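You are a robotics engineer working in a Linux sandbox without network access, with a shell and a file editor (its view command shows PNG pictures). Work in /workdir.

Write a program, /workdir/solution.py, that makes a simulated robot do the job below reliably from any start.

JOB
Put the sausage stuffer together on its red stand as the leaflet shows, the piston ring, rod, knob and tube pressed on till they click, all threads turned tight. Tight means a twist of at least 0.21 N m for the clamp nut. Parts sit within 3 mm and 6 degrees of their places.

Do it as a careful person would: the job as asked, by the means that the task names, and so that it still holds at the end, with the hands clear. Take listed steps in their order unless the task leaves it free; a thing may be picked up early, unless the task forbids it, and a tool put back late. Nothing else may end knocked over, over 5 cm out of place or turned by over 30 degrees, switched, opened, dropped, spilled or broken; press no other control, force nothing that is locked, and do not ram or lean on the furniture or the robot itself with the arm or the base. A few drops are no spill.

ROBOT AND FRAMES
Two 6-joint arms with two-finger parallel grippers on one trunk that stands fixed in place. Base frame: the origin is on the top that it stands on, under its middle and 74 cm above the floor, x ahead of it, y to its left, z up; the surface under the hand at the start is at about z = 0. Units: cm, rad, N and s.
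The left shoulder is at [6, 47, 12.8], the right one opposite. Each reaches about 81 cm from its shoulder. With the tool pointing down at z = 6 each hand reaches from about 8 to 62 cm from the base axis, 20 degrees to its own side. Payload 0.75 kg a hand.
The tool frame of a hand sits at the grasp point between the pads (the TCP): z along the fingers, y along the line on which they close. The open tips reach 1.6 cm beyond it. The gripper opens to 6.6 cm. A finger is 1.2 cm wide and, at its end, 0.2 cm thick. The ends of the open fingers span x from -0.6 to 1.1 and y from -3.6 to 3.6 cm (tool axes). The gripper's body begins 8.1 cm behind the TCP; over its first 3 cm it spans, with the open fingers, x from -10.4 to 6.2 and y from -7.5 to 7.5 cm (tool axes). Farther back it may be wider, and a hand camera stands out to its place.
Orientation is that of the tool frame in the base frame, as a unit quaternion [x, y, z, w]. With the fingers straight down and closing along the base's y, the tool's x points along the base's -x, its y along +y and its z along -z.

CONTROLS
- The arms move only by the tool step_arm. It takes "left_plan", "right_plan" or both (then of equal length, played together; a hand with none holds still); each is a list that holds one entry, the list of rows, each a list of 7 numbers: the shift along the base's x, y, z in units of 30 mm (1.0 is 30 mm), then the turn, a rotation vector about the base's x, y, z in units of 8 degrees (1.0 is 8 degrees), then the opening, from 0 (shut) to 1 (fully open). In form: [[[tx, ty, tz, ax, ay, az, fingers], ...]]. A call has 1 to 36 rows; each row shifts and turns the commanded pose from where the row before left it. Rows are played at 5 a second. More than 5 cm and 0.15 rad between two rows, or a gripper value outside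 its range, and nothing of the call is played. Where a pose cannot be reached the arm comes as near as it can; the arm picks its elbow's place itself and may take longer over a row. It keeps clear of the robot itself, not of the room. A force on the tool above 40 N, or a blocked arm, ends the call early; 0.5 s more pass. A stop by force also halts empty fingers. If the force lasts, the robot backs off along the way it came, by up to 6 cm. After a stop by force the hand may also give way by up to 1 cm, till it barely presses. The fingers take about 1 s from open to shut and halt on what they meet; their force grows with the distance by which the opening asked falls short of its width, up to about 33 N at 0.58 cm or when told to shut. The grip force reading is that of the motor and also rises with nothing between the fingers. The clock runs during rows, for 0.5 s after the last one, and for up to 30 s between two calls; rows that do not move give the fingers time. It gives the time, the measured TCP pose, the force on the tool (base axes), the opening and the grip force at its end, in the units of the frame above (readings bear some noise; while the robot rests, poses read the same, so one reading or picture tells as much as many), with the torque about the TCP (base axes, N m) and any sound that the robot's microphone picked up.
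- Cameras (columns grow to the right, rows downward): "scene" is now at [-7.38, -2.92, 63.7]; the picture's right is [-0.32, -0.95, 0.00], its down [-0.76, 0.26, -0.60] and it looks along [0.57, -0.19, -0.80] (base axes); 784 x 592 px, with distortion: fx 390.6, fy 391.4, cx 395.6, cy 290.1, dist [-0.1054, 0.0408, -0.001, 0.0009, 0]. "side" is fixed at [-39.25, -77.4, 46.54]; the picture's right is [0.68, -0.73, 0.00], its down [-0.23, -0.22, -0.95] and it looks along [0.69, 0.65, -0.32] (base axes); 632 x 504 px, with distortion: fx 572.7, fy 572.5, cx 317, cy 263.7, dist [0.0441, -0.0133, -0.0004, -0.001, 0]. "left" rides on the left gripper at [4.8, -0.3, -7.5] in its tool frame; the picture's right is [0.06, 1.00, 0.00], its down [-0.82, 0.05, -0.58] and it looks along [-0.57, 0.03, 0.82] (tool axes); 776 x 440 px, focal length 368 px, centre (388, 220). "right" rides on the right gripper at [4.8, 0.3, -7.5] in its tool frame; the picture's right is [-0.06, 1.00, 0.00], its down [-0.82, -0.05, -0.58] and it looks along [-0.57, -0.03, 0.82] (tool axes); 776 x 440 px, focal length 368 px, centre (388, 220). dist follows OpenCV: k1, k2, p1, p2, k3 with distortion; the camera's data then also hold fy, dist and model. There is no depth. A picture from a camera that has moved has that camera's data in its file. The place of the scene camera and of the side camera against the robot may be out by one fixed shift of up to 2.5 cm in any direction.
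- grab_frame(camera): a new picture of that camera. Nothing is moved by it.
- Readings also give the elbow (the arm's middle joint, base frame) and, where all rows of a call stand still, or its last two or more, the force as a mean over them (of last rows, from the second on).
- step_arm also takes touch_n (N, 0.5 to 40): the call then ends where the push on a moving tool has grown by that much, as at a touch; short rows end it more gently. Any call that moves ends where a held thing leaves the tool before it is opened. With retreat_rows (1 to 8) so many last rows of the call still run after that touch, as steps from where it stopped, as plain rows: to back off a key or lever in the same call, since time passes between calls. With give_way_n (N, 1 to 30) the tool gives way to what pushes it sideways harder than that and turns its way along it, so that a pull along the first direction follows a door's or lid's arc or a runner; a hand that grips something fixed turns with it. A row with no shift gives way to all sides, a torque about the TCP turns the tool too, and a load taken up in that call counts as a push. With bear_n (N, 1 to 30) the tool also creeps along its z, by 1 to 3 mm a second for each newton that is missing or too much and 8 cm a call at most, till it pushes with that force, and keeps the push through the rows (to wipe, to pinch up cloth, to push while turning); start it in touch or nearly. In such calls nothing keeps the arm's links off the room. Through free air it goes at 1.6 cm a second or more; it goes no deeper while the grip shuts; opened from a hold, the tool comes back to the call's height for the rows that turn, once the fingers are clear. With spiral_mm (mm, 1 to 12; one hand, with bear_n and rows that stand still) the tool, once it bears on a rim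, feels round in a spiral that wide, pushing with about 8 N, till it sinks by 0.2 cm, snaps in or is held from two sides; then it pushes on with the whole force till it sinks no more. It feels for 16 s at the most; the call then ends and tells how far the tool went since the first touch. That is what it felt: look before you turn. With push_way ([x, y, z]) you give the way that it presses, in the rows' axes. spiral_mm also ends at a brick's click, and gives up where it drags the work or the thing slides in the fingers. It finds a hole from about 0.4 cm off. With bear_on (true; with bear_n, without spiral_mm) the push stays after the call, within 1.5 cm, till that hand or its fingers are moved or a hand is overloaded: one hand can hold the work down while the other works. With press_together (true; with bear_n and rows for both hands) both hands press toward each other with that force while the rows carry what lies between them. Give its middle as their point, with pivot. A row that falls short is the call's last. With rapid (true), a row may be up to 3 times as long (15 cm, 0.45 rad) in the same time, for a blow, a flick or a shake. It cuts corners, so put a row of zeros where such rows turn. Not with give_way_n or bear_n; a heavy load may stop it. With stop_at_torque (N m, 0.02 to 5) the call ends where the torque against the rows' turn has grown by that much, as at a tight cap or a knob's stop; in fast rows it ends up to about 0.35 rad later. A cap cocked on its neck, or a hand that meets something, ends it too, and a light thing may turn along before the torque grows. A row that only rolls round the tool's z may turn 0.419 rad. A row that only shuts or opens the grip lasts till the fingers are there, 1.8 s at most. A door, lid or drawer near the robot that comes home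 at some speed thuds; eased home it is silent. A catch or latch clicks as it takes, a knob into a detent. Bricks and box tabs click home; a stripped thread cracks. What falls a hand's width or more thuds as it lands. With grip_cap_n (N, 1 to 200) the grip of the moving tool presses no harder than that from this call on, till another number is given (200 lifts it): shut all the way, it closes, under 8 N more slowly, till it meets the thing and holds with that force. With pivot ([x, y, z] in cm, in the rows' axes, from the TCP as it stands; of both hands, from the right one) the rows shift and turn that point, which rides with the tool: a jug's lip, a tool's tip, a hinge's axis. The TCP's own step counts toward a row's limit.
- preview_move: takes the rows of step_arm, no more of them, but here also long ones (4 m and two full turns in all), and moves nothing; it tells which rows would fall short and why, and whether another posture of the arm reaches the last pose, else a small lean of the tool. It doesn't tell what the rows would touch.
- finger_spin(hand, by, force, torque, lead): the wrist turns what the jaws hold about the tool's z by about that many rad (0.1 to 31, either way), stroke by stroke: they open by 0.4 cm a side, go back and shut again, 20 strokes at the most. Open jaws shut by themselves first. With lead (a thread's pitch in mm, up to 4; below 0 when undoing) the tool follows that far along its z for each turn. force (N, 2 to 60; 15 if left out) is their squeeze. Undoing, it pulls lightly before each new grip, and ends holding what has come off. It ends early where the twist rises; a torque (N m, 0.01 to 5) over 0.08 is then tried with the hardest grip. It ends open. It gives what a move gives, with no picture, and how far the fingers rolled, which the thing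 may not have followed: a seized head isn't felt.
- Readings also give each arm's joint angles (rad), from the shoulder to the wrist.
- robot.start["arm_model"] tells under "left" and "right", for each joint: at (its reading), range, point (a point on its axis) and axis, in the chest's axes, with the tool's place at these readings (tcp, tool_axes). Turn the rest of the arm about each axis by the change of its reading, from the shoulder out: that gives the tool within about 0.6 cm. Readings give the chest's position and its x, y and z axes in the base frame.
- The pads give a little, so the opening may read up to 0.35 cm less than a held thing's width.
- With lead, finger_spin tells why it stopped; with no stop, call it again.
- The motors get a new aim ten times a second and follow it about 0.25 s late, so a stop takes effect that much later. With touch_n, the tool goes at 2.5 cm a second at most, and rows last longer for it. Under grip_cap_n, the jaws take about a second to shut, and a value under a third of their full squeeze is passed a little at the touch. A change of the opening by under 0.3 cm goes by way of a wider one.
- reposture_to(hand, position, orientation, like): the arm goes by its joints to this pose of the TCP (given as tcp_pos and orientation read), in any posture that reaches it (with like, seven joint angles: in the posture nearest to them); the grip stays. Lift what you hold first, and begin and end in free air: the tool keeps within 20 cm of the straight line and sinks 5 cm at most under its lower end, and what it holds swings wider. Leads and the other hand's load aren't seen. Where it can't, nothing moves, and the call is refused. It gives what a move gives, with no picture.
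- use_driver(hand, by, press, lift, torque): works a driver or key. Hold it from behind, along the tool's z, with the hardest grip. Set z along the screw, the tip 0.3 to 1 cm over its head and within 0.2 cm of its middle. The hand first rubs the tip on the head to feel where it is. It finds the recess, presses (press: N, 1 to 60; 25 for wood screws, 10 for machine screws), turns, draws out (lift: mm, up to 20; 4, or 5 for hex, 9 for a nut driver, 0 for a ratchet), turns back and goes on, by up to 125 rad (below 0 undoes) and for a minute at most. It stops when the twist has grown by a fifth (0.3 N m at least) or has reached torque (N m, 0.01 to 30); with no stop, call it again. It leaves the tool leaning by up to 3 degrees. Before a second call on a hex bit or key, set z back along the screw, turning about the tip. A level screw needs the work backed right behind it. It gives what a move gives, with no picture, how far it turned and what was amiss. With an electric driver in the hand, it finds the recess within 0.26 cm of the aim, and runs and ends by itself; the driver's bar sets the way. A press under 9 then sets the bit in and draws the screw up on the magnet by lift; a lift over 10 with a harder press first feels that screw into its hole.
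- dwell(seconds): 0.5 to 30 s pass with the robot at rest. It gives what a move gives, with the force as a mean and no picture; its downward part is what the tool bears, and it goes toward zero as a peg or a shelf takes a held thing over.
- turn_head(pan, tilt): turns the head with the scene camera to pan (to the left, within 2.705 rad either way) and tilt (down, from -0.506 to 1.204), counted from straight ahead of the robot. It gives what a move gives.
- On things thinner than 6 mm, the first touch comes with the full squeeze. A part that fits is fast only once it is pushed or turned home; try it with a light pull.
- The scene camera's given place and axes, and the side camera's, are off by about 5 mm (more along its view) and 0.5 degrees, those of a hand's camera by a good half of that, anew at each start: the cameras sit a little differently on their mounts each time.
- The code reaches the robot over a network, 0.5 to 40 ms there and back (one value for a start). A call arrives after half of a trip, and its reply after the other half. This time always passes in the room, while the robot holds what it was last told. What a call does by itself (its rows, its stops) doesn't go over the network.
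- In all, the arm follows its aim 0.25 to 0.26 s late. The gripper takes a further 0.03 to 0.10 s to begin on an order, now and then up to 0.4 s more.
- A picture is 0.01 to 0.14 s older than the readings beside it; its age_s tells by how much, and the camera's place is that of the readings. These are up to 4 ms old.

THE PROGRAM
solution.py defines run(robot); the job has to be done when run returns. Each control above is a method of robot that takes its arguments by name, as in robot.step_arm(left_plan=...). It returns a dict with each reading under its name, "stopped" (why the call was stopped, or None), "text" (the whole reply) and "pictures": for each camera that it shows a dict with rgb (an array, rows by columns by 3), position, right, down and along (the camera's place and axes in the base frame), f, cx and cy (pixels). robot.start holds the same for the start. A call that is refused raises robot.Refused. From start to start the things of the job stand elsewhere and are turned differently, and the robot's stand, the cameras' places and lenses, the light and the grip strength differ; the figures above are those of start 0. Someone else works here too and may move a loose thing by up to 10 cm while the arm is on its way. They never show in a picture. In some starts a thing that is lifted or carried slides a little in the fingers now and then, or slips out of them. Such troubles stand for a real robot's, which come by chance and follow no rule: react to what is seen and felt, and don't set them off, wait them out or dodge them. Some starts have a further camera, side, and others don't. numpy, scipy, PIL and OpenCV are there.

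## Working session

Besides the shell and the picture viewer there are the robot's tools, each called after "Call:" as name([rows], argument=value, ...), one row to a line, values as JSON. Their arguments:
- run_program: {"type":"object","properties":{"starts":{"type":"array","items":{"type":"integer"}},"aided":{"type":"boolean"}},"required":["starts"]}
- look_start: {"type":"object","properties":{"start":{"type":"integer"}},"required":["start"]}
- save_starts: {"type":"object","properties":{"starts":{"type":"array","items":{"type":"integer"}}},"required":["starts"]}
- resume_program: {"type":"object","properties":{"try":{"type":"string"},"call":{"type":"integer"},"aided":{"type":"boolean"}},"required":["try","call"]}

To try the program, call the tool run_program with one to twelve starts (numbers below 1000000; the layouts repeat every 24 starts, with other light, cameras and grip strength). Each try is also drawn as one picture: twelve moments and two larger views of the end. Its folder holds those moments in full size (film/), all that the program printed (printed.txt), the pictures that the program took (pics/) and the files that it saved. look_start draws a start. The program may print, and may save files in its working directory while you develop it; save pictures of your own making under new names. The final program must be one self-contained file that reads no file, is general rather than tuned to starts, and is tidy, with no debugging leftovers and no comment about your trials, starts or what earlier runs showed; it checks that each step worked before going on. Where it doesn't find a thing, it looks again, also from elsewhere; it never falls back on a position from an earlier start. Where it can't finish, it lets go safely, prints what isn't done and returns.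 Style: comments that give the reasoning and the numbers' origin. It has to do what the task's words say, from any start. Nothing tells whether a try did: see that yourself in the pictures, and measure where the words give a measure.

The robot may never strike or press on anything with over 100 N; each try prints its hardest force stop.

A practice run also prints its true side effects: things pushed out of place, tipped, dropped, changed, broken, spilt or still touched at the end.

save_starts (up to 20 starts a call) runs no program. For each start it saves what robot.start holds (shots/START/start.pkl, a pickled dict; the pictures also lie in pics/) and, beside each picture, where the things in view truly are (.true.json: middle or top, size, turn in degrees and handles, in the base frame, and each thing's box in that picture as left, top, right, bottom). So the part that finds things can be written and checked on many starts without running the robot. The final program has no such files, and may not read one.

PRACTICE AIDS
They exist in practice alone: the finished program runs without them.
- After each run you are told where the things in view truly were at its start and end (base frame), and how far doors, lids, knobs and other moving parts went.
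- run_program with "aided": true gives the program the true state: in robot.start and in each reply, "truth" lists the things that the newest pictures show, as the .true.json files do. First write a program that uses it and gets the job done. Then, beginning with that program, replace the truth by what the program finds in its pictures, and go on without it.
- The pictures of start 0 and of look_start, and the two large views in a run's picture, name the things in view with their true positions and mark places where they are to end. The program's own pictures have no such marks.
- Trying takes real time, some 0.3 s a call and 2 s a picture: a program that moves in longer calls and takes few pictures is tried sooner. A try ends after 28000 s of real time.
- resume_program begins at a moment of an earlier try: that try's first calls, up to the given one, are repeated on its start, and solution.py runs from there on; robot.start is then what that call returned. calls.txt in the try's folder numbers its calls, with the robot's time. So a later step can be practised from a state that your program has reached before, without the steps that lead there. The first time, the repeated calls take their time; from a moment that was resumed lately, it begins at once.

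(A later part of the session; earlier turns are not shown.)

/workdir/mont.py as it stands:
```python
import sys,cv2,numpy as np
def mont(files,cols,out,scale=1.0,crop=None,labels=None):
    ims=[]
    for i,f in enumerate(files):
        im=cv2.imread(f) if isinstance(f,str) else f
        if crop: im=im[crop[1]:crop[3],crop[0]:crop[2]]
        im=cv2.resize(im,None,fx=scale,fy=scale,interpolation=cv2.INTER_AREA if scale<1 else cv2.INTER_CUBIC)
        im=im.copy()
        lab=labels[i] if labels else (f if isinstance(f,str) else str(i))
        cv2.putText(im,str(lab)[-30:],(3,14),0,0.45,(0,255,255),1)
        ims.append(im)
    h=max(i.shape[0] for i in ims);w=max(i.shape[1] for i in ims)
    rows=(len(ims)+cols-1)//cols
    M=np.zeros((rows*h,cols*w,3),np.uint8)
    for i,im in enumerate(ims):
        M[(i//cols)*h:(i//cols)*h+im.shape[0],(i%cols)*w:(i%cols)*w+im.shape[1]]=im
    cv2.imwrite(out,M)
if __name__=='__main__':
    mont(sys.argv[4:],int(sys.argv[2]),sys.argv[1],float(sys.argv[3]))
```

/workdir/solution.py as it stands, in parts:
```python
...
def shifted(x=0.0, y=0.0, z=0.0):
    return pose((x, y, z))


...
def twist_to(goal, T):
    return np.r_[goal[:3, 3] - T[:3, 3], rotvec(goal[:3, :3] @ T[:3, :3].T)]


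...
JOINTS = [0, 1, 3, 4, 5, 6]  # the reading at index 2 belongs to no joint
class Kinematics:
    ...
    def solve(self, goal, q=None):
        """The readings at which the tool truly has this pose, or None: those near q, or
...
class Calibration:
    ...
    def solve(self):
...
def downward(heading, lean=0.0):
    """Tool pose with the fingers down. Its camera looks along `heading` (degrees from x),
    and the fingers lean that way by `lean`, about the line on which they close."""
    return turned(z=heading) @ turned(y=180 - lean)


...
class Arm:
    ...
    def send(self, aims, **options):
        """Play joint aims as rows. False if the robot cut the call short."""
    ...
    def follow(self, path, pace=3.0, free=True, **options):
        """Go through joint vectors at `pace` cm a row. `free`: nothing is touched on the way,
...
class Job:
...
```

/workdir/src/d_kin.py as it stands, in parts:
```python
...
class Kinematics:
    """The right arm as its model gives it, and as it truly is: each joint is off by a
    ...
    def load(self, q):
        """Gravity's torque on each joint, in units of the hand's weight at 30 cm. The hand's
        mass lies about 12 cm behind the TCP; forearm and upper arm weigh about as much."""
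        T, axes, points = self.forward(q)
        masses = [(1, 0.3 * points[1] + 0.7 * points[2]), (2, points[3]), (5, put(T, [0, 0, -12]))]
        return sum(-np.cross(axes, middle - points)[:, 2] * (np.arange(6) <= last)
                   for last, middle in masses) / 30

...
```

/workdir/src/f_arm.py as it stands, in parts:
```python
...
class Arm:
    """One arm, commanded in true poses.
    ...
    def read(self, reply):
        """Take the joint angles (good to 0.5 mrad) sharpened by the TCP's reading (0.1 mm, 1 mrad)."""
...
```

```bash
cd /workdir; sed -n '14,$p' runs/010_start0/trace.txt | cut -c1-330
```

```text
{'barrel': [43.0, -4.6, 0.1], 'yoke': [20.7, -33.4, 0.0], 'tube': [48.6, -34.0, 1.4], 'seal': [31.7, -47.6, 1.6], 'ring': [41.1, -48.0, 1.6], 'rod': [48.6, -48.3, 0.6], 'piston': [15.7, -3.8, 0.1], 'knob': [27.5, -16.8, 0.0], 'bush': [20.8, -24.8, -0.1], 'nut 1': [30.9, -9.0, -0.0], 'nut 2': [37.0, 5.5, -0.1]}
> pick ['seal'] cpu11
> plan_grasp ['seal'] cpu11
< plan_grasp (0, 0)
  #21 t38.8 step r16  p[31.32, -47.09, 6.2] F[1.5, 0.9, 6.0] w6.6 g0.0 
  #22 pic truth [('seal', [-4.9, -26.05, 2.0], 0)]
    fit confirm seal share 0.87 moved mm[-1.37  0.49  0.4 ] deg[ 0.11 -0.71 -0.  ] at[ -4.74 -26.32   1.64] axis[-0.72 -0.11] sd[0.04 0.03 0.11]
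  #23 t39.8 step r2  p[31.23, -47.18, 4.53] F[0.9, -0.4, 5.9] w6.6 g0.1 
  #24 t40.5 step r1  p[31.33, -47.11, 4.33] F[-2.7, -1.7, 4.1] w6.6 g0.1 
  #25 t41.3 step r1  p[31.41, -47.09, 4.77] F[2.5, -0.5, -8.2] w6.6 g0.1 
  #26 t42.0 step r1  p[31.53, -47.08, 4.73] F[-9.1, 0.7, -0.3] w6.6 g0.1 
  #27 t42.7 step r1  p[31.36, -47.08, 3.39] F[2.0, -0.7, 6.6] w6.6 g0.0 
  #28 t43.5 step r1  p[31.72, -47.1, 3.5] F[-10.4, -0.5, 0.1] w6.6 g0.1 
  #29 t44.2 step r1  p[31.51, -47.05, 3.52] F[11.3, -0.3, -3.0] w6.6 g0.2 
  #30 t44.9 step r1  p[31.61, -47.03, 3.41] F[-8.7, -1.6, 1.0] w6.6 g0.0 
  #31 t46.6 step r2  p[31.7, -47.02, 3.4] F[-6.7, -1.3, 1.1] w5.83 g33.0 
  #32 t47.9 step r4  p[31.68, -47.07, 5.83] F[0.7, 0.0, -9.5] w5.83 g32.9 
> bring [1.93, 5, 6.6] cpu11
  #33 pic truth [('seal', [-4.9, -26.15, 4.4], 0)]
    fit measure_held seal share 0.71 moved mm[ 0.67 -0.15 -0.56] deg[-0.61 -1.47  0.03] at[ -4.67 -26.41   4.01] axis[-2.34  0.24] sd[0.04 0.03 0.11]
  #34 t55.5 step r32  p[35.91, -20.62, 10.71] F[2.1, 2.3, 5.0] w5.83 g33.1 
  #35 pic truth [('seal', [-0.6, 0.15, 9.2], 3)]
    fit measure_held seal share 0.73 moved mm[-0.08 -0.12  0.39] deg[-1.33  0.75  0.02] at[-0.21 -0.06  8.88] axis[1.6  2.04] sd[0.03 0.03 0.1 ]
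    fit sight_stand stand share 0.86 moved mm[-0.52  0.06  0.03] deg[ 0.12  0.04 -0.03] at[-0.05  0.01  0.  ] axis[ 0.05 -0.12] sd[0.04 0.04 0.09]
  #36 t56.4 step r1  p[35.92, -20.66, 8.92] F[8.8, 8.6, 1.0] w5.83 g32.3 
  #37 t57.1 step r1  p[36.03, -20.62, 8.58] F[8.9, 6.5, 0.3] w5.83 g32.5 
  #38 t57.9 step r1  p[36.06, -20.53, 8.68] F[-1.3, -2.8, -7.5] w5.83 g33.1 
  #39 t58.6 step r1  p[35.77, -20.71, 8.51] F[9.1, 6.8, -1.4] w5.83 g33.7 
  #40 t59.3 step r1  p[36.21, -20.7, 8.66] F[-8.1, -7.3, -0.6] w5.83 g33.6 
  #41 t60.0 step r1  p[35.86, -20.73, 8.41] F[2.9, 1.3, 4.6] w5.83 g32.5 
  #42 t61.0 step r2  p[36.12, -20.47, 8.29] F[-8.8, -8.9, -0.2] w5.83 g32.8 
seal 1.85 1.981506816880638
  #43 pic truth [('seal', [-0.3, 0.35, 6.8], 0)]
    fit measure_held seal share 0.73 moved mm[-0.03 -0.03  0.21] deg[ 0.25 -0.56 -0.01] at[0.01 0.15 6.46] axis[-0.62 -0.66] sd[0.03 0.03 0.11]
    fit sight_stand stand share 0.81 moved mm[-0.74 -0.01 -0.24] deg[0.04 0.09 0.01] at[-0.07 -0.   -0.02] axis[ 0.09 -0.04] sd[0.03 0.05 0.06]
> let_go [6.6] cpu12
  #44 t62.6 step r2  p[36.16, -20.43, 8.29] F[0.7, 0.9, 0.7] w6.6 g0.1 
  #45 t64.2 step r5  p[36.15, -20.43, 11.96] F[-0.3, -1.0, -7.0] w6.6 g0.0 
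  #46 pic truth [('seal', [-0.4, 0.05, 4.9], 0)]
    fit sight_stand stand share 0.85 moved mm[-0.72 -0.25  0.12] deg[-0.04  0.1   0.03] at[-0.07 -0.03  0.01] axis[0.1  0.04] sd[0.03 0.05 0.08]
    fit let_go seal share 0.86 moved mm[ 0.59 -0.46  0.01] deg[ 1.18 -1.7  -0.  ] at[-0.05 -0.07  4.47] axis[-1.53 -1.28] sd[0.05 0.05 0.2 ]
> pick ['piston'] cpu12
> plan_grasp ['piston'] cpu12
< plan_grasp (75, 0)
  #47 t68.9 step r19  p[14.8, -3.7, 7.45] F[1.1, 2.5, 4.4] w4.2 g0.2 
  #48 pic truth [('piston', [-21.5, 17.45, 1.7], 0)]
    fit confirm piston share 0.87 moved mm[-0.38  2.08 -0.56] deg[ 0.55 -0.13 -0.  ] at[-21.18  17.46   0.05] axis[-0.13 -0.65] sd[0.04 0.05 0.13]
  #49 t70.0 step r2  p[14.72, -3.71, 4.79] F[0.6, 3.5, 5.5] w4.2 g0.1 
  #50 t70.7 step r1  p[14.95, -3.5, 4.91] F[-0.3, -2.1, -5.7] w4.2 g0.1 
  #51 t71.4 step r1  p[14.76, -3.67, 3.68] F[0.8, 3.0, 5.1] w4.2 g0.0 
  #52 t72.3 step r1  p[14.78, -3.35, 3.74] F[-2.5, -11.7, 0.4] w4.2 g0.1 
  #53 t73.1 step r1  p[14.8, -3.37, 3.83] F[1.1, 1.7, -7.2] w4.2 g0.1 
  #54 t73.9 step r1  p[14.96, -3.37, 4.11] F[1.1, 7.0, -4.0] w4.2 g0.0 
  #55 t74.7 step r1  p[14.72, -3.66, 3.63] F[1.5, 2.1, 4.8] w4.2 g0.1 
  #56 t76.2 step r2  p[14.6, -3.66, 3.64] F[-0.2, -2.5, 6.2] w2.09 g32.9 
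  #57 t77.6 step r4  p[14.59, -3.74, 5.97] F[0.2, -0.4, -9.1] w2.08 g32.9 
> bring [1.45, 5, 3.4] cpu13
  #58 pic truth [('piston', [-21.7, 17.35, 4.0], 0)]
    fit measure_held piston share 0.69 moved mm[ 0.02 -0.16  0.68] deg[ 1.35 -0.41 -0.  ] at[-21.36  17.43   2.46] axis[-0.54 -1.98] sd[0.05 0.05 0.17]
  #59 t85.2 step r32  p[35.87, -21.19, 13.11] F[0.8, 2.1, 5.8] w2.08 g32.9 
  #60 pic truth [('piston', [-0.4, -0.15, 11.3], 3)]
    fit measure_held piston share 0.74 moved mm[-0.05 -0.04 -0.16] deg[-0.24  0.25  0.  ] at[-0.11 -0.4   9.63] axis[0.79 0.71] sd[0.05 0.05 0.16]
    fit sight_stand stand share 0.88 moved mm[-0.58 -0.07 -0.47] deg[-0.    0.02  0.09] at[-0.06 -0.01 -0.05] axis[0.02 0.  ] sd[0.04 0.04 0.11]
  #61 t86.2 step r2  p[35.71, -21.02, 10.88] F[1.8, -0.8, 5.3] w2.08 g32.5 
  #62 t87.2 step r1  p[35.64, -21.01, 9.93] F[2.7, 0.9, 6.5] w2.08 g33.2 
  #63 t87.9 step r1  p[35.71, -20.88, 10.18] F[-9.0, -9.8, -3.1] w2.08 g32.7 
  #64 t88.6 step r1  p[35.82, -21.08, 10.09] F[9.7, 10.1, -1.3] w2.08 g33.1 
  #65 t89.4 step r1  p[36.05, -20.75, 10.43] F[0.5, -1.1, -6.7] w2.08 g32.7 
  #66 t90.1 step r1  p[35.75, -20.88, 10.01] F[2.3, 0.5, 4.0] w2.08 g33.0 
  #67 t91.6 step r5  p[35.73, -21.04, 8.64] F[0.5, 1.1, 11.6] w2.08 g33.2 
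piston 0.3 0.248354228812675
  #68 t92.5 step r2  p[35.71, -21.06, 8.59] F[3.0, 1.1, 18.8] w2.08 g32.9 
piston 0 0.19887780544675682
  #69 pic truth [('piston', [-0.6, -0.05, 6.8], 1)]
    fit measure_held piston share 0.75 moved mm[ 0.12  0.02 -0.1 ] deg[-0.32  0.13  0.  ] at[-0.26 -0.24  5.09] axis[0.61 0.63] sd[0.05 0.05 0.15]
    fit sight_stand stand share 0.82 moved mm[-0.78  0.1  -0.4 ] deg[0.02 0.06 0.12] at[-0.08  0.01 -0.04] axis[ 0.06 -0.02] sd[0.03 0.03 0.06]
> let_go [3.4] cpu14
  #70 t95.0 step r2  p[35.71, -21.07, 8.6] F[0.7, 1.3, 0.8] w3.38 g0.0 
  #71 t96.6 step r5  p[35.49, -21.06, 12.67] F[-0.3, -0.2, -8.1] w3.38 g0.1 
  #72 pic truth [('piston', [-0.6, -0.05, 6.8], 0)]
    fit sight_stand stand share 0.85 moved mm[-0.44 -0.04 -0.17] deg[0.03 0.1  0.03] at[-0.04 -0.   -0.02] axis[ 0.1  -0.03] sd[0.03 0.04 0.08]
    fit let_go piston share 0.86 moved mm[0.87 0.12 0.51] deg[ 1.23 -1.31 -0.  ] at[-0.21 -0.24  5.13] axis[-0.59 -0.65] sd[0.06 0.06 0.15]
> pick ['ring'] cpu14
> plan_grasp ['ring'] cpu14
< plan_grasp (315, 0)
  #73 t101.7 step r21  p[40.78, -47.42, 6.52] F[13.0, 1.0, -1.3] w6.58 g0.1 
  #74 pic truth [('ring', [4.4, -26.35, 2.1], 0)]
    fit confirm ring share 0.77 moved mm[-2.3   0.18 -0.06] deg[-0.13 -0.36 -0.  ] at[  4.54 -26.58   1.63] axis[-0.42  0.15] sd[0.04 0.04 0.13]
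  #75 t102.7 step r2  p[40.5, -47.52, 4.73] F[1.5, 0.3, 5.3] w6.58 g0.1 
  #76 t103.4 step r1  p[40.84, -47.43, 4.67] F[-11.4, 0.0, -0.6] w6.58 g0.0 
  #77 t104.2 step r1  p[40.48, -47.53, 3.37] F[1.9, 0.1, 5.3] w6.58 g0.0 
  #78 t104.9 step r1  p[40.78, -47.54, 3.44] F[-10.6, -0.8, 0.4] w6.58 g0.1 
  #79 t105.6 step r1  p[40.89, -47.46, 3.49] F[-5.3, -0.9, 1.2] w6.58 g0.0 
  #80 t107.0 step r2  p[40.91, -47.41, 3.49] F[-7.9, 0.2, -0.1] w5.03 g32.8 
  #81 t108.3 step r4  p[40.82, -47.38, 5.95] F[-0.9, 0.8, -7.8] w5.03 g33.1 
> bring [0.81, 5, 5.6] cpu14
  #82 pic truth [('ring', [4.3, -26.25, 4.5], 0)]
    fit measure_held ring share 0.76 moved mm[-0.35  0.23  0.01] deg[0.35 0.56 0.01] at[  4.5  -26.48   4.09] axis[ 0.28 -0.26] sd[0.04 0.04 0.11]
  #83 t115.8 step r32  p[35.59, -20.87, 12.45] F[2.1, 2.5, 5.2] w5.03 g32.9 
  #84 pic truth [('ring', [-0.9, -0.05, 10.9], 1)]
    fit measure_held ring share 0.74 moved mm[ 0.04  0.01 -0.13] deg[0.2  0.05 0.01] at[-0.53 -0.26 10.57] axis[ 1.32 -0.35] sd[0.04 0.04 0.11]
    fit sight_stand stand share 0.88 moved mm[-0.5   0.03 -0.18] deg[0.06 0.08 0.06] at[-0.05  0.   -0.02] axis[ 0.08 -0.06] sd[0.03 0.04 0.08]
  #85 t116.8 step r2  p[35.45, -20.85, 9.71] F[2.1, 0.9, 5.1] w5.03 g32.9 
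  #86 t117.6 step r1  p[35.75, -21.01, 8.85] F[1.6, 2.1, 5.7] w5.03 g33.0 
  #87 t118.3 step r1  p[35.78, -20.89, 9.06] F[-10.0, -8.9, -2.3] w5.03 g32.8 
  #88 t119.0 step r1  p[35.63, -20.92, 8.87] F[10.7, 7.8, 1.0] w5.03 g32.8 
  #89 t119.8 step r1  p[35.97, -20.74, 9.16] F[-1.3, -0.6, -6.3] w5.03 g33.2 
  #90 t120.5 step r1  p[35.78, -21.07, 8.78] F[10.9, 10.3, -0.3] w5.03 g32.8 
  #91 t121.4 step r2  p[35.74, -20.99, 8.27] F[0.8, -1.3, 11.8] w5.02 g32.9 
ring 0.4 0.41209711601189336
  #92 t122.3 step r2  p[35.86, -20.89, 7.95] F[-8.7, -8.6, 3.2] w5.02 g32.2 heard: snap
ring 0 0.07636976775951476
  #93 t123.3 step r2  p[35.88, -20.86, 7.84] F[6.4, 4.5, 19.7] w5.0 g32.5 
ring -0.3 -0.02222336729788843
  #94 t124.2 step r2  p[35.88, -20.85, 7.84] F[3.3, 3.6, 22.9] w5.0 g32.3 
ring -0.6 -0.024810173178161365
  #95 t125.3 step r3  p[35.87, -20.81, 7.75] F[3.5, 2.6, 26.2] w5.0 g31.9 
ring -0.9 -0.11153376209624155
  #96 pic truth [('ring', [-0.5, -0.05, 6.4], 0)]
    fit measure_held ring share 0.65 moved mm[-0.4  -0.47  1.49] deg[-1.27  1.16 -0.02] at[-0.27 -0.24  6.01] axis[0.76 0.76] sd[0.05 0.05 0.13]
    fit sight_stand stand share 0.87 moved mm[-1.09  0.03 -0.37] deg[-0.02  0.17  0.08] at[-0.11  0.   -0.04] axis[0.17 0.03] sd[0.03 0.04 0.05]
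> let_go [5.6] cpu15
  #97 t127.8 step r2  p[35.89, -20.81, 7.77] F[1.5, 1.1, 0.9] w5.48 g0.0 
  #98 t129.4 step r5  p[35.82, -20.9, 11.4] F[-1.7, -0.5, -8.3] w5.59 g0.0 
  #99 pic truth [('ring', [-0.5, -0.05, 6.4], 0)]
    fit sight_stand stand share 0.89 moved mm[-0.73  0.1   0.1 ] deg[-0.    0.1   0.05] at[-0.07  0.01  0.01] axis[0.1 0. ] sd[0.03 0.04 0.07]
    fit let_go ring share 0.80 moved mm[ 0.72 -0.24  0.54] deg[ 2.46 -1.89 -0.01] at[-0.26 -0.25  6.08] axis[-1.   -1.73] sd[0.06 0.07 0.18]
> pick ['rod'] cpu15
> plan_grasp ['rod'] cpu15
< plan_grasp (0, 0)
  #100 t133.2 step r15  p[48.42, -47.46, 17.33] F[0.3, 0.1, 3.7] w3.59 g0.0 
  #101 pic truth [('rod', [11.9, -26.55, 8.3], 0)]
    fit confirm rod share 0.74 moved mm[-0.88 -0.93  1.84] deg[-0.23 -0.32  0.  ] at[ 12.17 -26.86   0.82] axis[-0.35  0.14] sd[0.33 0.09 0.79]
  #102 t134.4 step r3  p[48.17, -47.47, 13.96] F[2.8, -0.6, 4.9] w3.59 g0.0 
  #103 t135.2 step r1  p[48.45, -47.5, 14.03] F[-8.3, 0.5, -1.3] w3.59 g0.0 
  #104 t135.9 step r1  p[48.26, -47.38, 13.03] F[2.2, -0.7, 5.5] w3.59 g0.0 
  #105 t136.6 step r1  p[48.54, -47.37, 13.04] F[-13.6, 0.9, -1.7] w3.59 g0.1 
  #106 t137.4 step r1  p[48.27, -47.44, 12.79] F[14.6, -1.2, 0.4] w3.59 g0.0 
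  #107 t138.1 step r1  p[48.49, -47.49, 13.19] F[-0.6, -0.1, -6.9] w3.59 g0.1 
  #108 t139.4 step r2  p[48.52, -47.55, 13.26] F[8.1, -0.5, 0.1] w1.06 g33.1 
  #109 t141.4 step r7  p[48.6, -47.59, 18.05] F[-0.9, 1.1, -8.1] w1.06 g32.8 
> bring [1.9, 5, 3] cpu15
  #110 pic truth [('rod', [12.0, -26.65, 13.1], 1)]
    fit measure_held rod share 0.78 moved mm[-1.13  1.05  0.42] deg[0.56 0.57 0.  ] at[ 12.14 -26.88   5.68] axis[ 0.18 -0.44] sd[0.16 0.08 0.7 ]
  #111 t145.2 step r15  p[35.85, -20.82, 24.21] F[0.6, -0.5, -7.6] w1.06 g33.1 
  #112 pic truth [('rod', [-0.7, 0.05, 19.2], 0)]
    fit measure_held rod share 0.77 moved mm[0.05 0.   1.14] deg[ 0.23 -0.3   0.01] at[-0.31 -0.15 11.95] axis[-0.27 -0.31] sd[0.15 0.1  0.68]
    fit sight_stand stand share 0.88 moved mm[-0.14 -0.47 -0.38] deg[ 0.    0.02 -0.09] at[-0.01 -0.05 -0.04] axis[ 0.02 -0.  ] sd[0.05 0.05 0.14]
  #113 t146.2 step r2  p[36.02, -21.02, 21.76] F[1.7, 2.2, 6.2] w1.06 g33.0 
  #114 t147.0 step r1  p[35.99, -20.91, 20.91] F[3.0, 2.6, 7.5] w1.06 g32.9 
  #115 t147.7 step r1  p[35.95, -20.82, 20.93] F[-10.0, -8.9, -7.1] w1.06 g32.9 
  #116 t148.4 step r1  p[36.13, -20.98, 21.22] F[1.0, 1.9, -7.0] w1.06 g33.3 
  #117 t149.2 step r1  p[35.9, -20.98, 21.0] F[12.4, 10.4, 5.5] w1.06 g32.7 
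  #118 t149.9 step r1  p[35.87, -20.71, 21.01] F[-8.9, -10.0, -5.7] w1.06 g33.4 
  #119 t151.0 step r3  p[35.9, -20.94, 19.97] F[1.0, 3.1, 5.3] w1.06 g32.8 
rod 1.4 1.1199336713288481
  #120 t152.0 step r2  p[36.01, -20.89, 19.42] F[8.1, 6.3, 16.6] w1.06 g33.0 heard: snap
rod 0.7 0.5710008069378638
  #121 t152.7 step r1  p[36.09, -20.84, 19.39] F[6.5, 7.6, 21.0] w1.06 g33.2 
rod 0.3 0.5317462850766752
  #122 t153.6 step r2  p[36.11, -20.81, 19.38] F[7.1, 8.2, 23.6] w1.06 g33.1 
rod 0 0.5310885794894897
  #123 t154.9 step r4  p[36.12, -20.82, 19.22] F[5.8, 5.2, 23.7] w1.06 g32.7 
rod -0.4 0.37962655342303364
  #124 t156.3 step r4  p[36.09, -20.86, 18.91] F[3.7, 4.2, 22.7] w1.06 g33.0 
rod -0.8 0.06419963125253325
  #125 pic truth [('rod', [-0.5, -0.05, 14.4], 1)]
    fit measure_held rod share 0.80 moved mm[-3.69 -3.47  1.71] deg[-1.64  1.74  0.01] at[-0.3  -0.41  6.84] axis[0.74 0.68] sd[0.5  0.37 0.47]
    fit sight_stand stand share 0.85 moved mm[-0.45 -0.29 -0.2 ] deg[-0.03  0.04  0.04] at[-0.04 -0.03 -0.02] axis[0.04 0.03] sd[0.04 0.05 0.09]
> let_go [3] cpu16
  #126 t158.8 step r2  p[36.09, -20.86, 18.93] F[-0.6, 0.7, 0.7] w2.95 g0.1 
  #127 t160.3 step r5  p[36.14, -21.01, 23.25] F[0.4, 0.4, -8.4] w2.95 g0.1 
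  #128 pic truth [('rod', [-0.6, -0.25, 14.4], 0)]
    fit sight_stand stand share 0.88 moved mm[-0.16 -0.46 -0.2 ] deg[-0.02  0.   -0.05] at[-0.02 -0.05 -0.02] axis[0.   0.02] sd[0.05 0.05 0.14]
    fit let_go rod share 0.79 moved mm[-2.9  -2.1  -0.59] deg[-0.22  0.78 -0.01] at[-0.6  -0.67  6.76] axis[1.51 0.93] sd[0.36 0.25 0.54]
```

```bash
cd /workdir; sed -n '14,$p' runs/010_start9/trace.txt | cut -c1-330
```

```text
{'barrel': [31.2, 2.1, 0.2], 'yoke': [13.4, -21.9, 0.0], 'tube': [41.7, -25.5, 1.7], 'seal': [10.7, -33.9, 1.6], 'ring': [20.0, -34.4, 1.6], 'rod': [27.5, -34.8, 0.8], 'piston': [21.5, -1.8, -0.1], 'knob': [24.9, -11.9, -0.2], 'bush': [40.2, -5.7, -0.0], 'nut 1': [13.5, -14.5, -0.2], 'nut 2': [13.4, -8.6, -0.2]}
> pick ['seal'] cpu11
> plan_grasp ['seal'] cpu11
< plan_grasp (75, 0)
  #21 t38.6 step r12  p[9.18, -34.29, 6.33] F[0.2, 0.4, 6.1] w6.6 g0.1 
  #22 pic truth [('seal', [-21.03, -17.54, 2.0], 0)]
    fit confirm seal share 0.78 moved mm[ 2.51 -0.43  1.11] deg[ 0.03 -0.57  0.  ] at[-20.53 -17.87   1.72] axis[-0.56  0.05] sd[0.04 0.05 0.13]
  #23 t39.6 step r2  p[9.68, -34.21, 4.57] F[1.4, 0.5, 7.4] w6.6 g0.1 
  #24 t40.3 step r1  p[9.85, -33.92, 4.9] F[-2.1, 0.8, -6.1] w6.6 g0.1 
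  #25 t41.0 step r1  p[9.61, -34.13, 3.57] F[-0.3, 1.3, 6.3] w6.6 g0.0 
  #26 t41.8 step r1  p[9.67, -34.13, 3.42] F[-1.8, -10.5, 9.6] w6.58 g0.0 
  #27 t42.5 step r1  p[9.71, -34.08, 3.43] F[-5.3, -9.1, 3.2] w6.6 g0.0 
  #28 t43.3 step r1  p[9.81, -33.86, 3.73] F[0.5, -0.1, -7.0] w6.6 g0.0 
  #29 t44.0 step r1  p[9.79, -33.98, 3.49] F[1.5, 0.4, 5.5] w6.6 g0.0 
  #30 t45.6 step r2  p[9.72, -34.03, 3.42] F[-1.7, -1.6, 7.6] w5.86 g24.5 
  #31 t46.9 step r4  p[9.45, -34.01, 6.16] F[-0.3, 1.1, -9.0] w5.86 g25.0 
> bring [1.93, 5, 6.6] cpu11
  #32 pic truth [('seal', [-21.23, -17.54, 4.7], 1)]
    fit measure_held seal share 0.64 moved mm[-0.19  0.48 -0.83] deg[ 1.82 -0.82 -0.02] at[-20.78 -17.83   4.34] axis[-1.26 -2.22] sd[0.03 0.05 0.13]
  #33 t53.8 step r29  p[30.65, -16.09, 9.9] F[2.3, 2.2, 5.2] w5.86 g25.0 
  #34 pic truth [('seal', [-0.53, 0.16, 8.4], 4)]
    fit measure_held seal share 0.75 moved mm[-0.03 -0.17  0.6 ] deg[-0.66  0.81  0.01] at[-0.15 -0.05  8.15] axis[2.31 1.5 ] sd[0.03 0.04 0.12]
    fit sight_stand stand share 0.84 moved mm[ 0.84 -0.29  0.61] deg[ 0.09 -0.05 -0.14] at[ 0.08 -0.03  0.06] axis[-0.05 -0.09] sd[0.04 0.04 0.1 ]
  #35 t54.6 step r1  p[30.53, -16.26, 8.46] F[10.1, 10.1, 0.3] w5.86 g24.7 
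  #36 t55.3 step r1  p[30.84, -16.24, 8.43] F[9.2, 11.6, -0.1] w5.86 g24.9 
  #37 t56.0 step r1  p[30.63, -16.08, 8.43] F[-4.6, -5.7, -0.4] w5.86 g25.4 
  #38 t56.8 step r1  p[30.81, -16.15, 8.52] F[-9.5, -9.4, -1.9] w5.86 g24.4 
  #39 t57.7 step r2  p[30.81, -16.33, 8.06] F[2.0, 4.0, 10.0] w5.86 g24.9 
seal 1.85 1.8537757375588444
  #40 pic truth [('seal', [-0.33, 0.06, 6.6], 1)]
    fit measure_held seal share 0.71 moved mm[-0.08  0.    0.52] deg[ 0.85 -0.89 -0.01] at[ 0.03 -0.2   6.42] axis[-0.79 -0.9 ] sd[0.04 0.04 0.14]
    fit sight_stand stand share 0.86 moved mm[ 0.65 -0.52  0.41] deg[-0.12  0.07 -0.12] at[ 0.07 -0.05  0.04] axis[0.07 0.12] sd[0.03 0.04 0.05]
> let_go [6.6] cpu12
  #41 t59.0 step r2  p[30.57, -16.19, 8.07] F[-4.6, -0.2, 10.9] w6.5 g0.0 
  #42 t60.5 step r5  p[30.7, -16.33, 12.15] F[-1.3, -0.2, -7.2] w6.6 g0.0 
  #43 pic truth [('seal', [-0.33, 0.26, 4.9], 0)]
    fit sight_stand stand share 0.84 moved mm[ 0.62 -0.17  0.68] deg[-0.11 -0.02 -0.04] at[ 0.06 -0.02  0.07] axis[-0.03  0.11] sd[0.03 0.04 0.08]
    fit let_go seal share 0.74 moved mm[-0.89  0.92  0.18] deg[ 3.4  -3.68 -0.02] at[0.05 0.05 4.6 ] axis[-3.69 -3.44] sd[0.06 0.08 0.27]
> pick ['piston'] cpu12
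> plan_grasp ['piston'] cpu12
< plan_grasp (60, 0)
  #44 t65.2 step r19  p[20.38, -1.87, 7.23] F[1.5, 4.3, 4.9] w4.2 g0.1 
  #45 pic truth [('piston', [-10.83, 14.46, 1.7], 0)]
    fit confirm piston share 0.81 moved mm[ 1.36 -2.3  -1.05] deg[ 0.17 -0.56 -0.  ] at[-10.39  14.2   -0.21] axis[-0.55 -0.31] sd[0.05 0.06 0.15]
  #46 t66.2 step r2  p[20.79, -2.34, 4.33] F[0.3, 3.1, 4.3] w4.2 g0.0 
  #47 t67.0 step r1  p[20.79, -1.94, 4.56] F[-0.6, -4.3, -5.6] w4.2 g0.0 
  #48 t67.7 step r1  p[20.69, -2.38, 3.33] F[1.6, 3.4, 2.8] w4.2 g0.1 
  #49 t68.4 step r1  p[20.7, -2.21, 3.11] F[-4.8, -14.6, -0.8] w4.2 g0.0 
  #50 t69.1 step r1  p[20.71, -1.98, 3.22] F[1.5, 2.9, -4.6] w4.2 g0.1 
  #51 t69.8 step r1  p[20.83, -1.93, 3.56] F[0.3, 1.8, -5.3] w4.2 g0.1 
  #52 t70.7 step r1  p[20.52, -2.57, 3.01] F[-0.1, 1.5, 1.9] w4.2 g0.1 
  #53 t72.3 step r2  p[20.47, -2.64, 3.0] F[0.2, 1.9, 5.7] w3.82 g24.6 
  #54 t73.8 step r2  p[20.46, -2.66, 2.97] F[0.5, 0.7, 2.4] w4.21 g0.1 
> plan_grasp ['piston'] cpu12
< plan_grasp (345, 0)
  #55 t77.7 step r16  p[20.85, -2.64, 6.92] F[0.8, 2.2, 4.6] w4.21 g0.0 
  #56 pic truth [('piston', [-10.73, 14.46, 1.7], 0)]
    fit confirm piston share 0.83 moved mm[0.61 0.05 0.79] deg[-0.52 -0.23 -0.  ] at[-10.32  14.21  -0.13] axis[-0.79  0.21] sd[0.06 0.05 0.14]
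  #57 t78.7 step r2  p[20.99, -2.42, 4.62] F[2.1, 3.9, 5.5] w4.21 g0.0 
  #58 t79.4 step r1  p[20.9, -2.63, 3.3] F[1.5, 2.3, 5.4] w4.21 g0.1 
  #59 t80.1 step r1  p[20.82, -2.48, 3.33] F[-5.2, -15.0, -0.9] w4.21 g0.0 
  #60 t80.8 step r1  p[20.84, -2.38, 3.44] F[-1.9, -3.1, -7.6] w4.21 g0.1 
  #61 t81.5 step r1  p[20.93, -2.25, 3.58] F[0.2, 0.6, -5.5] w4.21 g0.1 
  #62 t82.2 step r1  p[20.99, -2.34, 3.6] F[-3.4, -6.9, 0.0] w4.21 g0.0 
  #63 t83.6 step r2  p[21.0, -2.34, 3.59] F[-0.8, -0.3, 3.4] w2.09 g25.2 
  #64 t84.9 step r4  p[21.04, -2.27, 6.01] F[-2.3, -2.4, -8.2] w2.09 g24.9 
> bring [1.45, 5, 3.4] cpu13
  #65 pic truth [('piston', [-10.73, 14.56, 4.1], 0)]
    fit measure_held piston share 0.69 moved mm[0.27 0.17 0.23] deg[-0.57 -0.55 -0.16] at[-10.25  14.25   2.31] axis[-1.09  1.04] sd[0.05 0.05 0.2 ]
Traceback (most recent call last):
  File "solution.py", line 1281, in run
    try: _run(_Rec(robot))
         ~~~~^^^^^^^^^^^^^
  File "solution.py", line 1205, in run
    job.step("piston", 4.95, 1.45, 5, [0.3, 0], 3.4)
    ~~~~~~~~^^^^^^^^^^^^^^^^^^^^^^^^^^^^^^^^^^^^^^^^
  File "solution.py", line 1192, in step
    goal = self.bring(self.stand @ shifted(z=z) if target is None else target, entry, hover, release)
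  File "solution.py", line 1261, in g
    r = f(self, *a, **k)
  File "solution.py", line 1162, in bring
    goal = self.plan_insertion(target, hover, release)
  File "solution.py", line 1137, in plan_insertion
    raise Stuck(f"there is no room to put the {name} in")
<run_path>.Stuck: there is no room to put the piston in
```

```bash
cd /workdir; cat > dev/lag.py <<'E'
exec(open('/workdir/dev/lib.py').read())
L=pickle.load(open(sys.argv[1]+'/log.pkl','rb'))['log']
st=L[0]['r'];K=Kinematics(st['arm_model']['right'],np.array(st['chest position']))
class A: pass
a=A();a.side='right';a.model=K
pq=None;pa=None
np.set_printoptions(precision=1,suppress=True,linewidth=220,formatter={'float':lambda x:f'{x:6.1f}'})
for e in L[1:]:
    if e['name']!='step_arm': continue
    Arm.read(a,e['r'])
    if pq is not None and int(sys.argv[2])<=e['n']<=int(sys.argv[3]):
        c=lambda v:np.clip(v*1e3,-99,99)
        print(e['n'],len(e['kw']['right_plan'][0]),'daim',c(e['aim']-pa),'dq',c(a.q-pq),'lag',c(e['aim']-a.q))
    pq,pa=a.q,e['aim']
E
python dev/lag.py runs/010_start0 21 92
```

```text
21 16 daim [ -99.0   99.0   99.0   99.0  -99.0   99.0] dq [ -99.0   99.0   99.0   99.0  -99.0   99.0] lag [  11.9   22.6   -6.4  -10.9   -1.4   25.5]
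23 2 daim [   9.3   44.2   25.8  -11.5  -66.3   -1.9] dq [   2.6   43.3   24.6   -8.3  -58.7    2.1] lag [  18.5   23.5   -5.2  -14.1   -8.9   21.5]
24 1 daim [   0.0    0.9   -4.0   -0.0   -7.5   -0.0] dq [   3.8    7.2    0.4   -1.7   -9.0    3.4] lag [  14.7   17.2   -9.6  -12.4   -7.4   18.1]
25 1 daim [   0.0  -44.0   -7.6    0.0    9.9    0.0] dq [   0.5  -17.1   -0.3    0.0    3.8    1.7] lag [  14.2   -9.7  -16.9  -12.4   -1.3   16.4]
26 1 daim [  -0.0   37.7   -7.3    0.0   -8.4    0.0] dq [  -0.4    3.0   -1.2    2.0   -5.5   -1.9] lag [  14.5   25.0  -23.0  -14.4   -4.1   18.3]
27 1 daim [  -0.0   38.7   36.6    0.1  -45.4   -0.2] dq [   2.7   35.3   18.8   -3.9  -43.5    5.3] lag [  11.8   28.4   -5.2  -10.3   -6.1   12.9]
28 1 daim [   0.0    3.4  -25.0    0.0   -2.0    0.0] dq [  -0.2    4.9   -9.7   -0.1   -1.3   -0.0] lag [  12.1   26.9  -20.5  -10.2   -6.8   12.9]
29 1 daim [  -0.0  -38.1   25.0    0.0   -0.7    0.0] dq [   0.9   -7.9    7.6    0.4   -0.5   -7.1] lag [  11.2   -3.3   -3.1  -10.6   -6.9   19.9]
30 1 daim [  -0.0   36.6  -22.5    0.0    0.0   -0.0] dq [   1.7    8.0   -4.1   -0.6   -1.5    5.6] lag [   9.4   25.3  -21.5  -10.0   -5.4   14.3]
31 2 daim [   0.0    0.0    0.0    0.0    0.0    0.0] dq [   2.6    2.4   -2.4   -3.2   -0.0    3.0] lag [   6.8   22.9  -19.1   -6.8   -5.3   11.4]
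32 4 daim [   0.0  -88.2  -40.9    0.0   99.0    0.0] dq [  -6.5  -61.9  -35.7    5.3   95.6   -8.9] lag [  13.3   -3.5  -24.2  -12.1    6.1   20.3]
34 32 daim [  99.0   99.0  -99.0   -4.1   99.0  -99.0] dq [  99.0   99.0  -99.0   -5.5   99.0  -99.0] lag [   6.7   11.3    0.2  -10.7  -10.5   10.5]
36 1 daim [ -14.9  -25.0   61.7   23.0  -94.8  -20.9] dq [  -8.0    1.1   62.3   14.9  -95.0   -8.7] lag [  -0.2  -14.8   -0.4   -2.6  -10.3   -1.6]
37 1 daim [   7.4   -1.0   13.9  -10.7  -24.1    0.0] dq [  -3.3   -0.8   12.9    4.9  -25.8   -9.2] lag [  10.6  -15.0    0.6  -18.2   -8.6    7.6]
38 1 daim [   2.0    0.0  -26.2    0.0   16.4   11.3] dq [   3.2   -0.5   -3.0   -3.9    1.2    5.3] lag [   9.4  -14.5  -22.6  -14.3    6.6   13.6]
39 1 daim [   0.0    0.0   26.2   -0.0    0.5    0.0] dq [   1.7   -0.4    7.1   -0.4    5.3    3.6] lag [   7.7  -14.1   -3.5  -14.0    1.8   10.0]
40 1 daim [  -9.4   26.1  -24.6   -0.0  -15.2    0.0] dq [  -6.9    0.3   -5.9   -0.0   -8.1    0.1] lag [   5.2   11.6  -22.1  -14.0   -5.2   10.0]
41 1 daim [   8.4    0.0   24.6    0.0   10.4    0.0] dq [   5.6   -0.0    9.0   -1.3   -0.4   -0.2] lag [   8.1   11.6   -6.5  -12.7    5.5   10.2]
42 2 daim [   0.0    6.7  -16.1    0.1  -21.5    0.0] dq [   1.0    6.4   -4.7    0.2  -10.8    0.1] lag [   7.1   12.0  -17.8  -12.8   -5.2   10.1]
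44 2 daim [   0.0    0.0    0.0    0.0    0.0    0.0] dq [   0.2    0.8   -1.6   -0.3   -0.2    0.1] lag [   6.9   11.2  -16.2  -12.5   -5.0   10.0]
45 5 daim [   0.0  -72.7  -81.3    2.1   99.0    1.4] dq [  -0.5  -35.6  -79.1    0.1   99.0    0.2] lag [   7.4  -25.9  -18.4  -10.5    1.4   11.2]
47 19 daim [  99.0   99.0  -87.4  -12.9  -78.6   99.0] dq [  99.0   99.0  -93.4  -11.2  -85.6   99.0] lag [   7.3   13.1  -12.4  -12.3    8.4   13.8]
49 2 daim [   1.2   35.4   41.4   -0.2  -81.2    2.0] dq [   2.0   36.6   38.1   -0.1  -72.8    0.2] lag [   6.5   12.0   -9.0  -12.4    0.0   15.6]
50 1 daim [  -8.0  -39.0  -20.4    0.0    2.4   -0.0] dq [  -2.0    0.2   -4.8   -5.1   -4.8    9.0] lag [   0.5  -27.2  -24.7   -7.3    7.3    6.6]
51 1 daim [   7.2   55.6   35.6   10.8  -35.4  -11.6] dq [   0.0   14.0   22.9    8.8  -34.1  -11.1] lag [   7.6   14.4  -12.0   -5.3    6.0    6.1]
52 1 daim [   1.2    2.5  -26.7   -8.1    8.3    8.3] dq [   0.7    6.5  -12.9    0.3    3.6    0.1] lag [   8.1   10.4  -25.8  -13.7   10.7   14.3]
53 1 daim [   0.5  -41.6   -0.3   -2.7    3.4    3.4] dq [   1.8   -1.5   -1.1   -5.8    2.6    4.1] lag [   6.9  -29.7  -25.1  -10.6   11.5   13.5]
54 1 daim [  -8.8   -2.5    0.0   -0.0    0.8    0.0] dq [  -3.4   -5.7   -0.8   -0.7    2.5    0.8] lag [   1.4  -26.5  -24.3   -9.9    9.8   12.8]
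55 1 daim [   7.6   40.2   27.0    0.0  -12.5   -0.0] dq [   4.6   -1.7   20.7   -0.5  -17.2    7.1] lag [   4.4   15.3  -18.0   -9.4   14.5    5.7]
56 2 daim [   0.0    0.0    0.0    0.0    0.0    0.0] dq [   2.0   -0.3    0.3    0.6    0.3    0.3] lag [   2.3   15.6  -18.3  -10.0   14.2    5.4]
57 4 daim [   0.0  -78.8  -39.2    0.0   64.9    0.0] dq [  -0.2  -36.3  -27.4   -0.3   64.2    0.2] lag [   2.5  -26.9  -30.1   -9.7   14.9    5.2]
59 32 daim [ -99.0  -99.0   62.7   -5.7   99.0  -99.0] dq [ -99.0  -99.0   39.6   -5.3   99.0  -99.0] lag [   5.2   13.8   -6.9  -10.1   -3.3    5.1]
61 2 daim [   5.5   16.4   57.6   11.4  -83.6   -7.4] dq [   2.9   14.4   57.2    6.6  -84.5   -7.0] lag [   7.7   15.8   -6.4   -5.3   -2.4    4.8]
62 1 daim [   3.4   11.1   15.4  -10.8  -23.6    6.1] dq [   2.2   11.4   17.8   -1.5  -25.7   -0.3] lag [   8.9   15.5   -8.9  -14.6   -0.4   11.1]
63 1 daim [   1.0    0.0  -27.0    0.0   14.9    4.9] dq [   3.3    2.1  -11.9   -3.7   11.2    3.2] lag [   6.7   13.4  -24.0  -10.9    3.3   12.8]
64 1 daim [  -9.4  -42.8   27.0    0.0  -13.5    0.0] dq [  -5.8   -0.1    3.5    0.2   -3.5    2.2] lag [   3.1  -29.2   -0.5  -11.1   -6.6   10.6]
65 1 daim [   7.4   -2.3  -26.0   -0.0   -5.6   -0.0] dq [   1.7   -5.5   -5.1    1.8  -10.7    0.2] lag [   8.7  -26.1  -21.3  -12.9   -1.6   10.4]
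66 1 daim [   2.1   44.8   26.0    0.0   10.0    0.0] dq [   2.7    3.4   10.8   -0.3   -1.5    1.2] lag [   8.1   15.3   -6.2  -12.5    9.9    9.1]
67 5 daim [  -9.3   19.0   27.8   -0.1  -52.0  -10.4] dq [  -2.8   19.6   20.8    0.3  -29.6   -8.2] lag [   1.6   14.6    0.8  -12.9  -12.6    6.9]
68 2 daim [   8.7    4.0    5.1   -0.0   -9.1   10.8] dq [   0.6   -2.2    4.9   -1.7   -6.1    3.8] lag [   9.7   20.8    1.0  -11.2  -15.6   13.9]
70 2 daim [   0.0    0.0    0.0    0.0    0.0    0.0] dq [  -0.1   -0.2    0.0   -0.1    0.1   -0.0] lag [   9.8   21.0    0.9  -11.2  -15.7   13.9]
71 5 daim [   0.0  -92.6  -99.0    0.0   99.0  -15.2] dq [   3.5  -50.1  -72.9    0.4   99.0    1.4] lag [   6.4  -21.5  -25.1  -11.6    9.3   -2.7]
73 21 daim [ -99.0  -63.9   99.0   16.0  -99.0   99.0] dq [ -99.0  -70.4   99.0   -0.4  -99.0   99.0] lag [  -3.8  -15.1   -8.7    4.8    0.6   -3.4]
75 2 daim [  -1.6   59.3   40.1    1.6  -68.6   -9.8] dq [  -4.9   21.7   40.7    3.9  -67.8   -7.5] lag [  -0.5   22.5   -9.3    2.5   -0.1   -5.6]
76 1 daim [  12.0    7.3  -27.0  -14.8   10.3   -2.9] dq [   9.0    9.9  -11.3  -13.5    0.1   -2.6] lag [   2.4   19.9  -25.0    1.2   10.1   -5.9]
77 1 daim [  -8.8   21.1   42.1   12.4  -49.3    0.0] dq [  -7.4   20.1   24.8    9.8  -37.1   -4.9] lag [   1.0   21.0   -7.7    3.8   -2.1   -1.0]
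78 1 daim [   3.1    1.0  -27.0    1.3   -1.1    6.5] dq [  -0.4    1.0   -4.6    1.4   -7.2    6.6] lag [   4.5   21.0  -30.1    3.8    4.1   -1.1]
79 1 daim [   2.1    0.0   -0.0    0.0   12.1   -6.7] dq [   2.6    1.8   -4.3   -1.3    2.3    1.1] lag [   4.1   19.2  -25.8    5.0   13.9   -9.0]
80 2 daim [   0.0    0.0    0.0    0.0    0.0    0.0] dq [   1.2    0.1   -0.3    1.4   -0.2   -8.0] lag [   2.9   19.1  -25.5    3.6   14.1   -1.0]
81 4 daim [   0.0  -82.2  -32.5    0.0   79.7    0.0] dq [  -0.1  -47.5  -32.3    1.5   82.5   -0.2] lag [   3.0  -15.7  -25.7    2.1   11.3   -0.8]
83 32 daim [  99.0   87.9  -99.0    9.2   99.0  -99.0] dq [  99.0   56.3  -99.0   24.9   99.0  -99.0] lag [   7.8   15.9   -5.5  -13.6   -3.7    6.0]
85 2 daim [   5.1   27.5   59.7   -5.7  -93.2   10.2] dq [   5.7   26.6   59.3   -5.1  -87.0    5.2] lag [   7.2   16.9   -5.0  -14.3   -9.9   11.0]
86 1 daim [  -8.4   11.0   14.3   -9.1  -30.7    9.1] dq [  -3.6    8.5   18.9   -9.1  -38.1    1.7] lag [   2.4   19.4   -9.6  -14.3   -2.4   18.3]
87 1 daim [   7.9    2.6  -27.0    0.0   21.2   -0.0] dq [   1.8    4.4  -13.3   -0.1   15.4    7.1] lag [   8.5   17.7  -23.3  -14.3    3.3   11.2]
88 1 daim [   1.3  -35.1   27.0   -0.0  -13.7    0.0] dq [   2.3   -0.1    7.1   -0.2   -4.9    2.0] lag [   7.5  -17.3   -3.4  -14.1   -5.5    9.2]
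89 1 daim [  -9.2   -1.7  -25.3    0.0   -3.1  -10.8] dq [  -1.0   -0.7  -10.3   -2.3   -2.2   -7.0] lag [  -0.6  -18.3  -18.4  -11.8   -6.4    5.4]
90 1 daim [   0.0   -1.0   25.3   -0.0   -0.9   10.0] dq [  -3.2   -0.6   15.0   -0.5   -5.2   -0.1] lag [   2.6  -18.7   -8.1  -11.3   -2.1   15.5]
91 2 daim [   8.2   46.7   13.8    0.1  -20.4    0.7] dq [   1.3    5.2   10.9    2.7  -20.8    1.9] lag [   9.5   22.9   -5.2  -13.9   -1.6   14.3]
92 2 daim [   0.0    5.6  -13.8    0.0  -12.1   -0.1] dq [   1.6   10.0   -2.3   -3.3   -6.8    1.0] lag [   7.8   18.4  -16.7  -10.5   -7.0   13.2]
```

```bash
cd /workdir; cat > dev/exp_arm.py <<'E'
def run(robot):
    job = Job(robot); arm = job.arm
    q = arm.model.solve(shifted(22, -25, 30) @ downward(30))
    arm.follow([q]); 
    def show(tag):
        r = arm.reply
        print(f" X {tag} t{r['t']} lag", np.round((arm.aim - arm.q) * 1e3, 1), "dq", np.round((arm.q - q0) * 1e3, 1), "mm", np.round(twist_to(arm.pose, T0)[:3] * 10, 2), np.round((np.array(r['right_joint angles'])[JOINTS]-q0)*1e3))
    q0, T0 = arm.q, arm.pose
    print(arm.reply["text"])
    for k in range(5): arm.send([arm.aim]); show("zero")
    for j in range(6):
        for s in (1, -1):
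            for k in range(8):
                arm.send([arm.aim + s * np.eye(6)[j] * [2, 6, 4, 2, 2, 2][j] * 1e-3]); show(f"j{j} {s}")
    for k in range(6): arm.send([arm.aim] * 4); show("zero4")
    for k in range(10):
        arm.read(robot.step_arm(right_plan=[[[0, 0, -0.1 / 3, 0, 0, 0, 1]]])); show("dz")
    for k in range(6):
        arm.read(robot.step_arm(right_plan=[[[0, 0, -0.1 / 3, 0, 0, 0, 1]]*5])); show("dz5")
    print(robot.preview_move(right_plan=[[[0,0,0,0,0,0,1]]])["text"])
E
cat src/[a-g]*.py dev/exp_arm.py dev/wrap.py > solution.py
```

```text
(no output)
```

Call:
run_program(starts=[0])

```text
start 0: the program ran to its end; ended at 100 s after 125 calls; force stops 0; side effects: none; picture: runs/011_start0/film.png
truly, at the start (base frame, cm): base seal middle [31.4, -47.0, 2.0], turned 89.0 degrees; stuffer barrel middle [42.1, -4.0, 6.3], turned -154.0 degrees; piston middle [14.8, -3.5, 1.7], turned 92.0 degrees; yoke bar middle [20.2, -33.0, 0.6], turned -20.0 degrees; guide bush middle [20.3, -24.4, 1.0], turned 6.0 degrees; piston ring middle [40.7, -47.3, 2.1], turned 89.0 degrees; push rod middle [48.2, -47.5, 8.3], turned 89.0 degrees; clamp nut middle [30.0, -8.6, 0.8], turned -50.0 degrees; clamp nut middle [36.0, 5.9, 0.8], turned 88.0 degrees; palm knob middle [26.8, -16.4, 1.7], turned 33.0 degrees; stuffing tube middle [43.2, -35.6, 1.2], turned -60.0 degrees; walnut base middle [32.4, 41.7, 5.7], turned -90.0 degrees; candle middle [29.9, 67.0, 4.4], turned 90.0 degrees; candle middle [36.9, 67.0, 4.4], turned 90.0 degrees; candle cup middle [45.4, 34.2, 1.6], turned 90.0 degrees; candle middle [43.9, 67.0, 4.4], turned 90.0 degrees
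truly, at the end (base frame, cm): base seal middle [31.4, -47.0, 2.0], turned 89.0 degrees; stuffer barrel middle [42.1, -4.0, 6.3], turned -154.0 degrees; piston middle [14.8, -3.5, 1.7], turned 92.0 degrees; yoke bar middle [20.2, -33.0, 0.6], turned -20.0 degrees; guide bush middle [20.3, -24.4, 1.0], turned 6.0 degrees; piston ring middle [40.7, -47.3, 2.1], turned 89.0 degrees; push rod middle [48.2, -47.5, 8.3], turned 89.0 degrees; clamp nut middle [30.0, -8.6, 0.8], turned -50.0 degrees; clamp nut middle [36.0, 5.9, 0.8], turned 88.0 degrees; palm knob middle [26.8, -16.4, 1.7], turned 33.0 degrees; stuffing tube middle [43.2, -35.6, 1.2], turned -60.0 degrees; walnut base middle [32.4, 41.7, 5.7], turned -90.0 degrees; candle middle [29.9, 67.0, 4.4], turned 90.0 degrees; candle middle [36.9, 67.0, 4.4], turned 90.0 degrees; parts rest middle [39.2, -47.2, 1.9], turned -1.0 degrees; candle cup middle [45.4, 34.2, 1.6], turned 90.0 degrees
right_orientation: [-0.257, 0.966, 0.003, -0.003]
right_force: [7.7, 8.7, 8.5]
right_ft_torque: [-0.29, 0.15, -0.05]
right_gripper_width: 6.6
right_finger_force: 0.0
right_joint angles: [0.939, -0.265, 0.0, 1.618, 0.009, 1.792, 0.421]
right_elbow: [4.8, -48.69, 43.3]
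right joints allow a turn about the tool's z of: [2.618, -3.316]
chest position: [-0.01, -0.03, 12.79]
chest axes: [[1.0, 0.0, 0.0], [0.0, 1.0, 0.0], [0.0, 0.0, 1.0]]
head pan, tilt: [-0.326, 0.93]
every row is in reach
```

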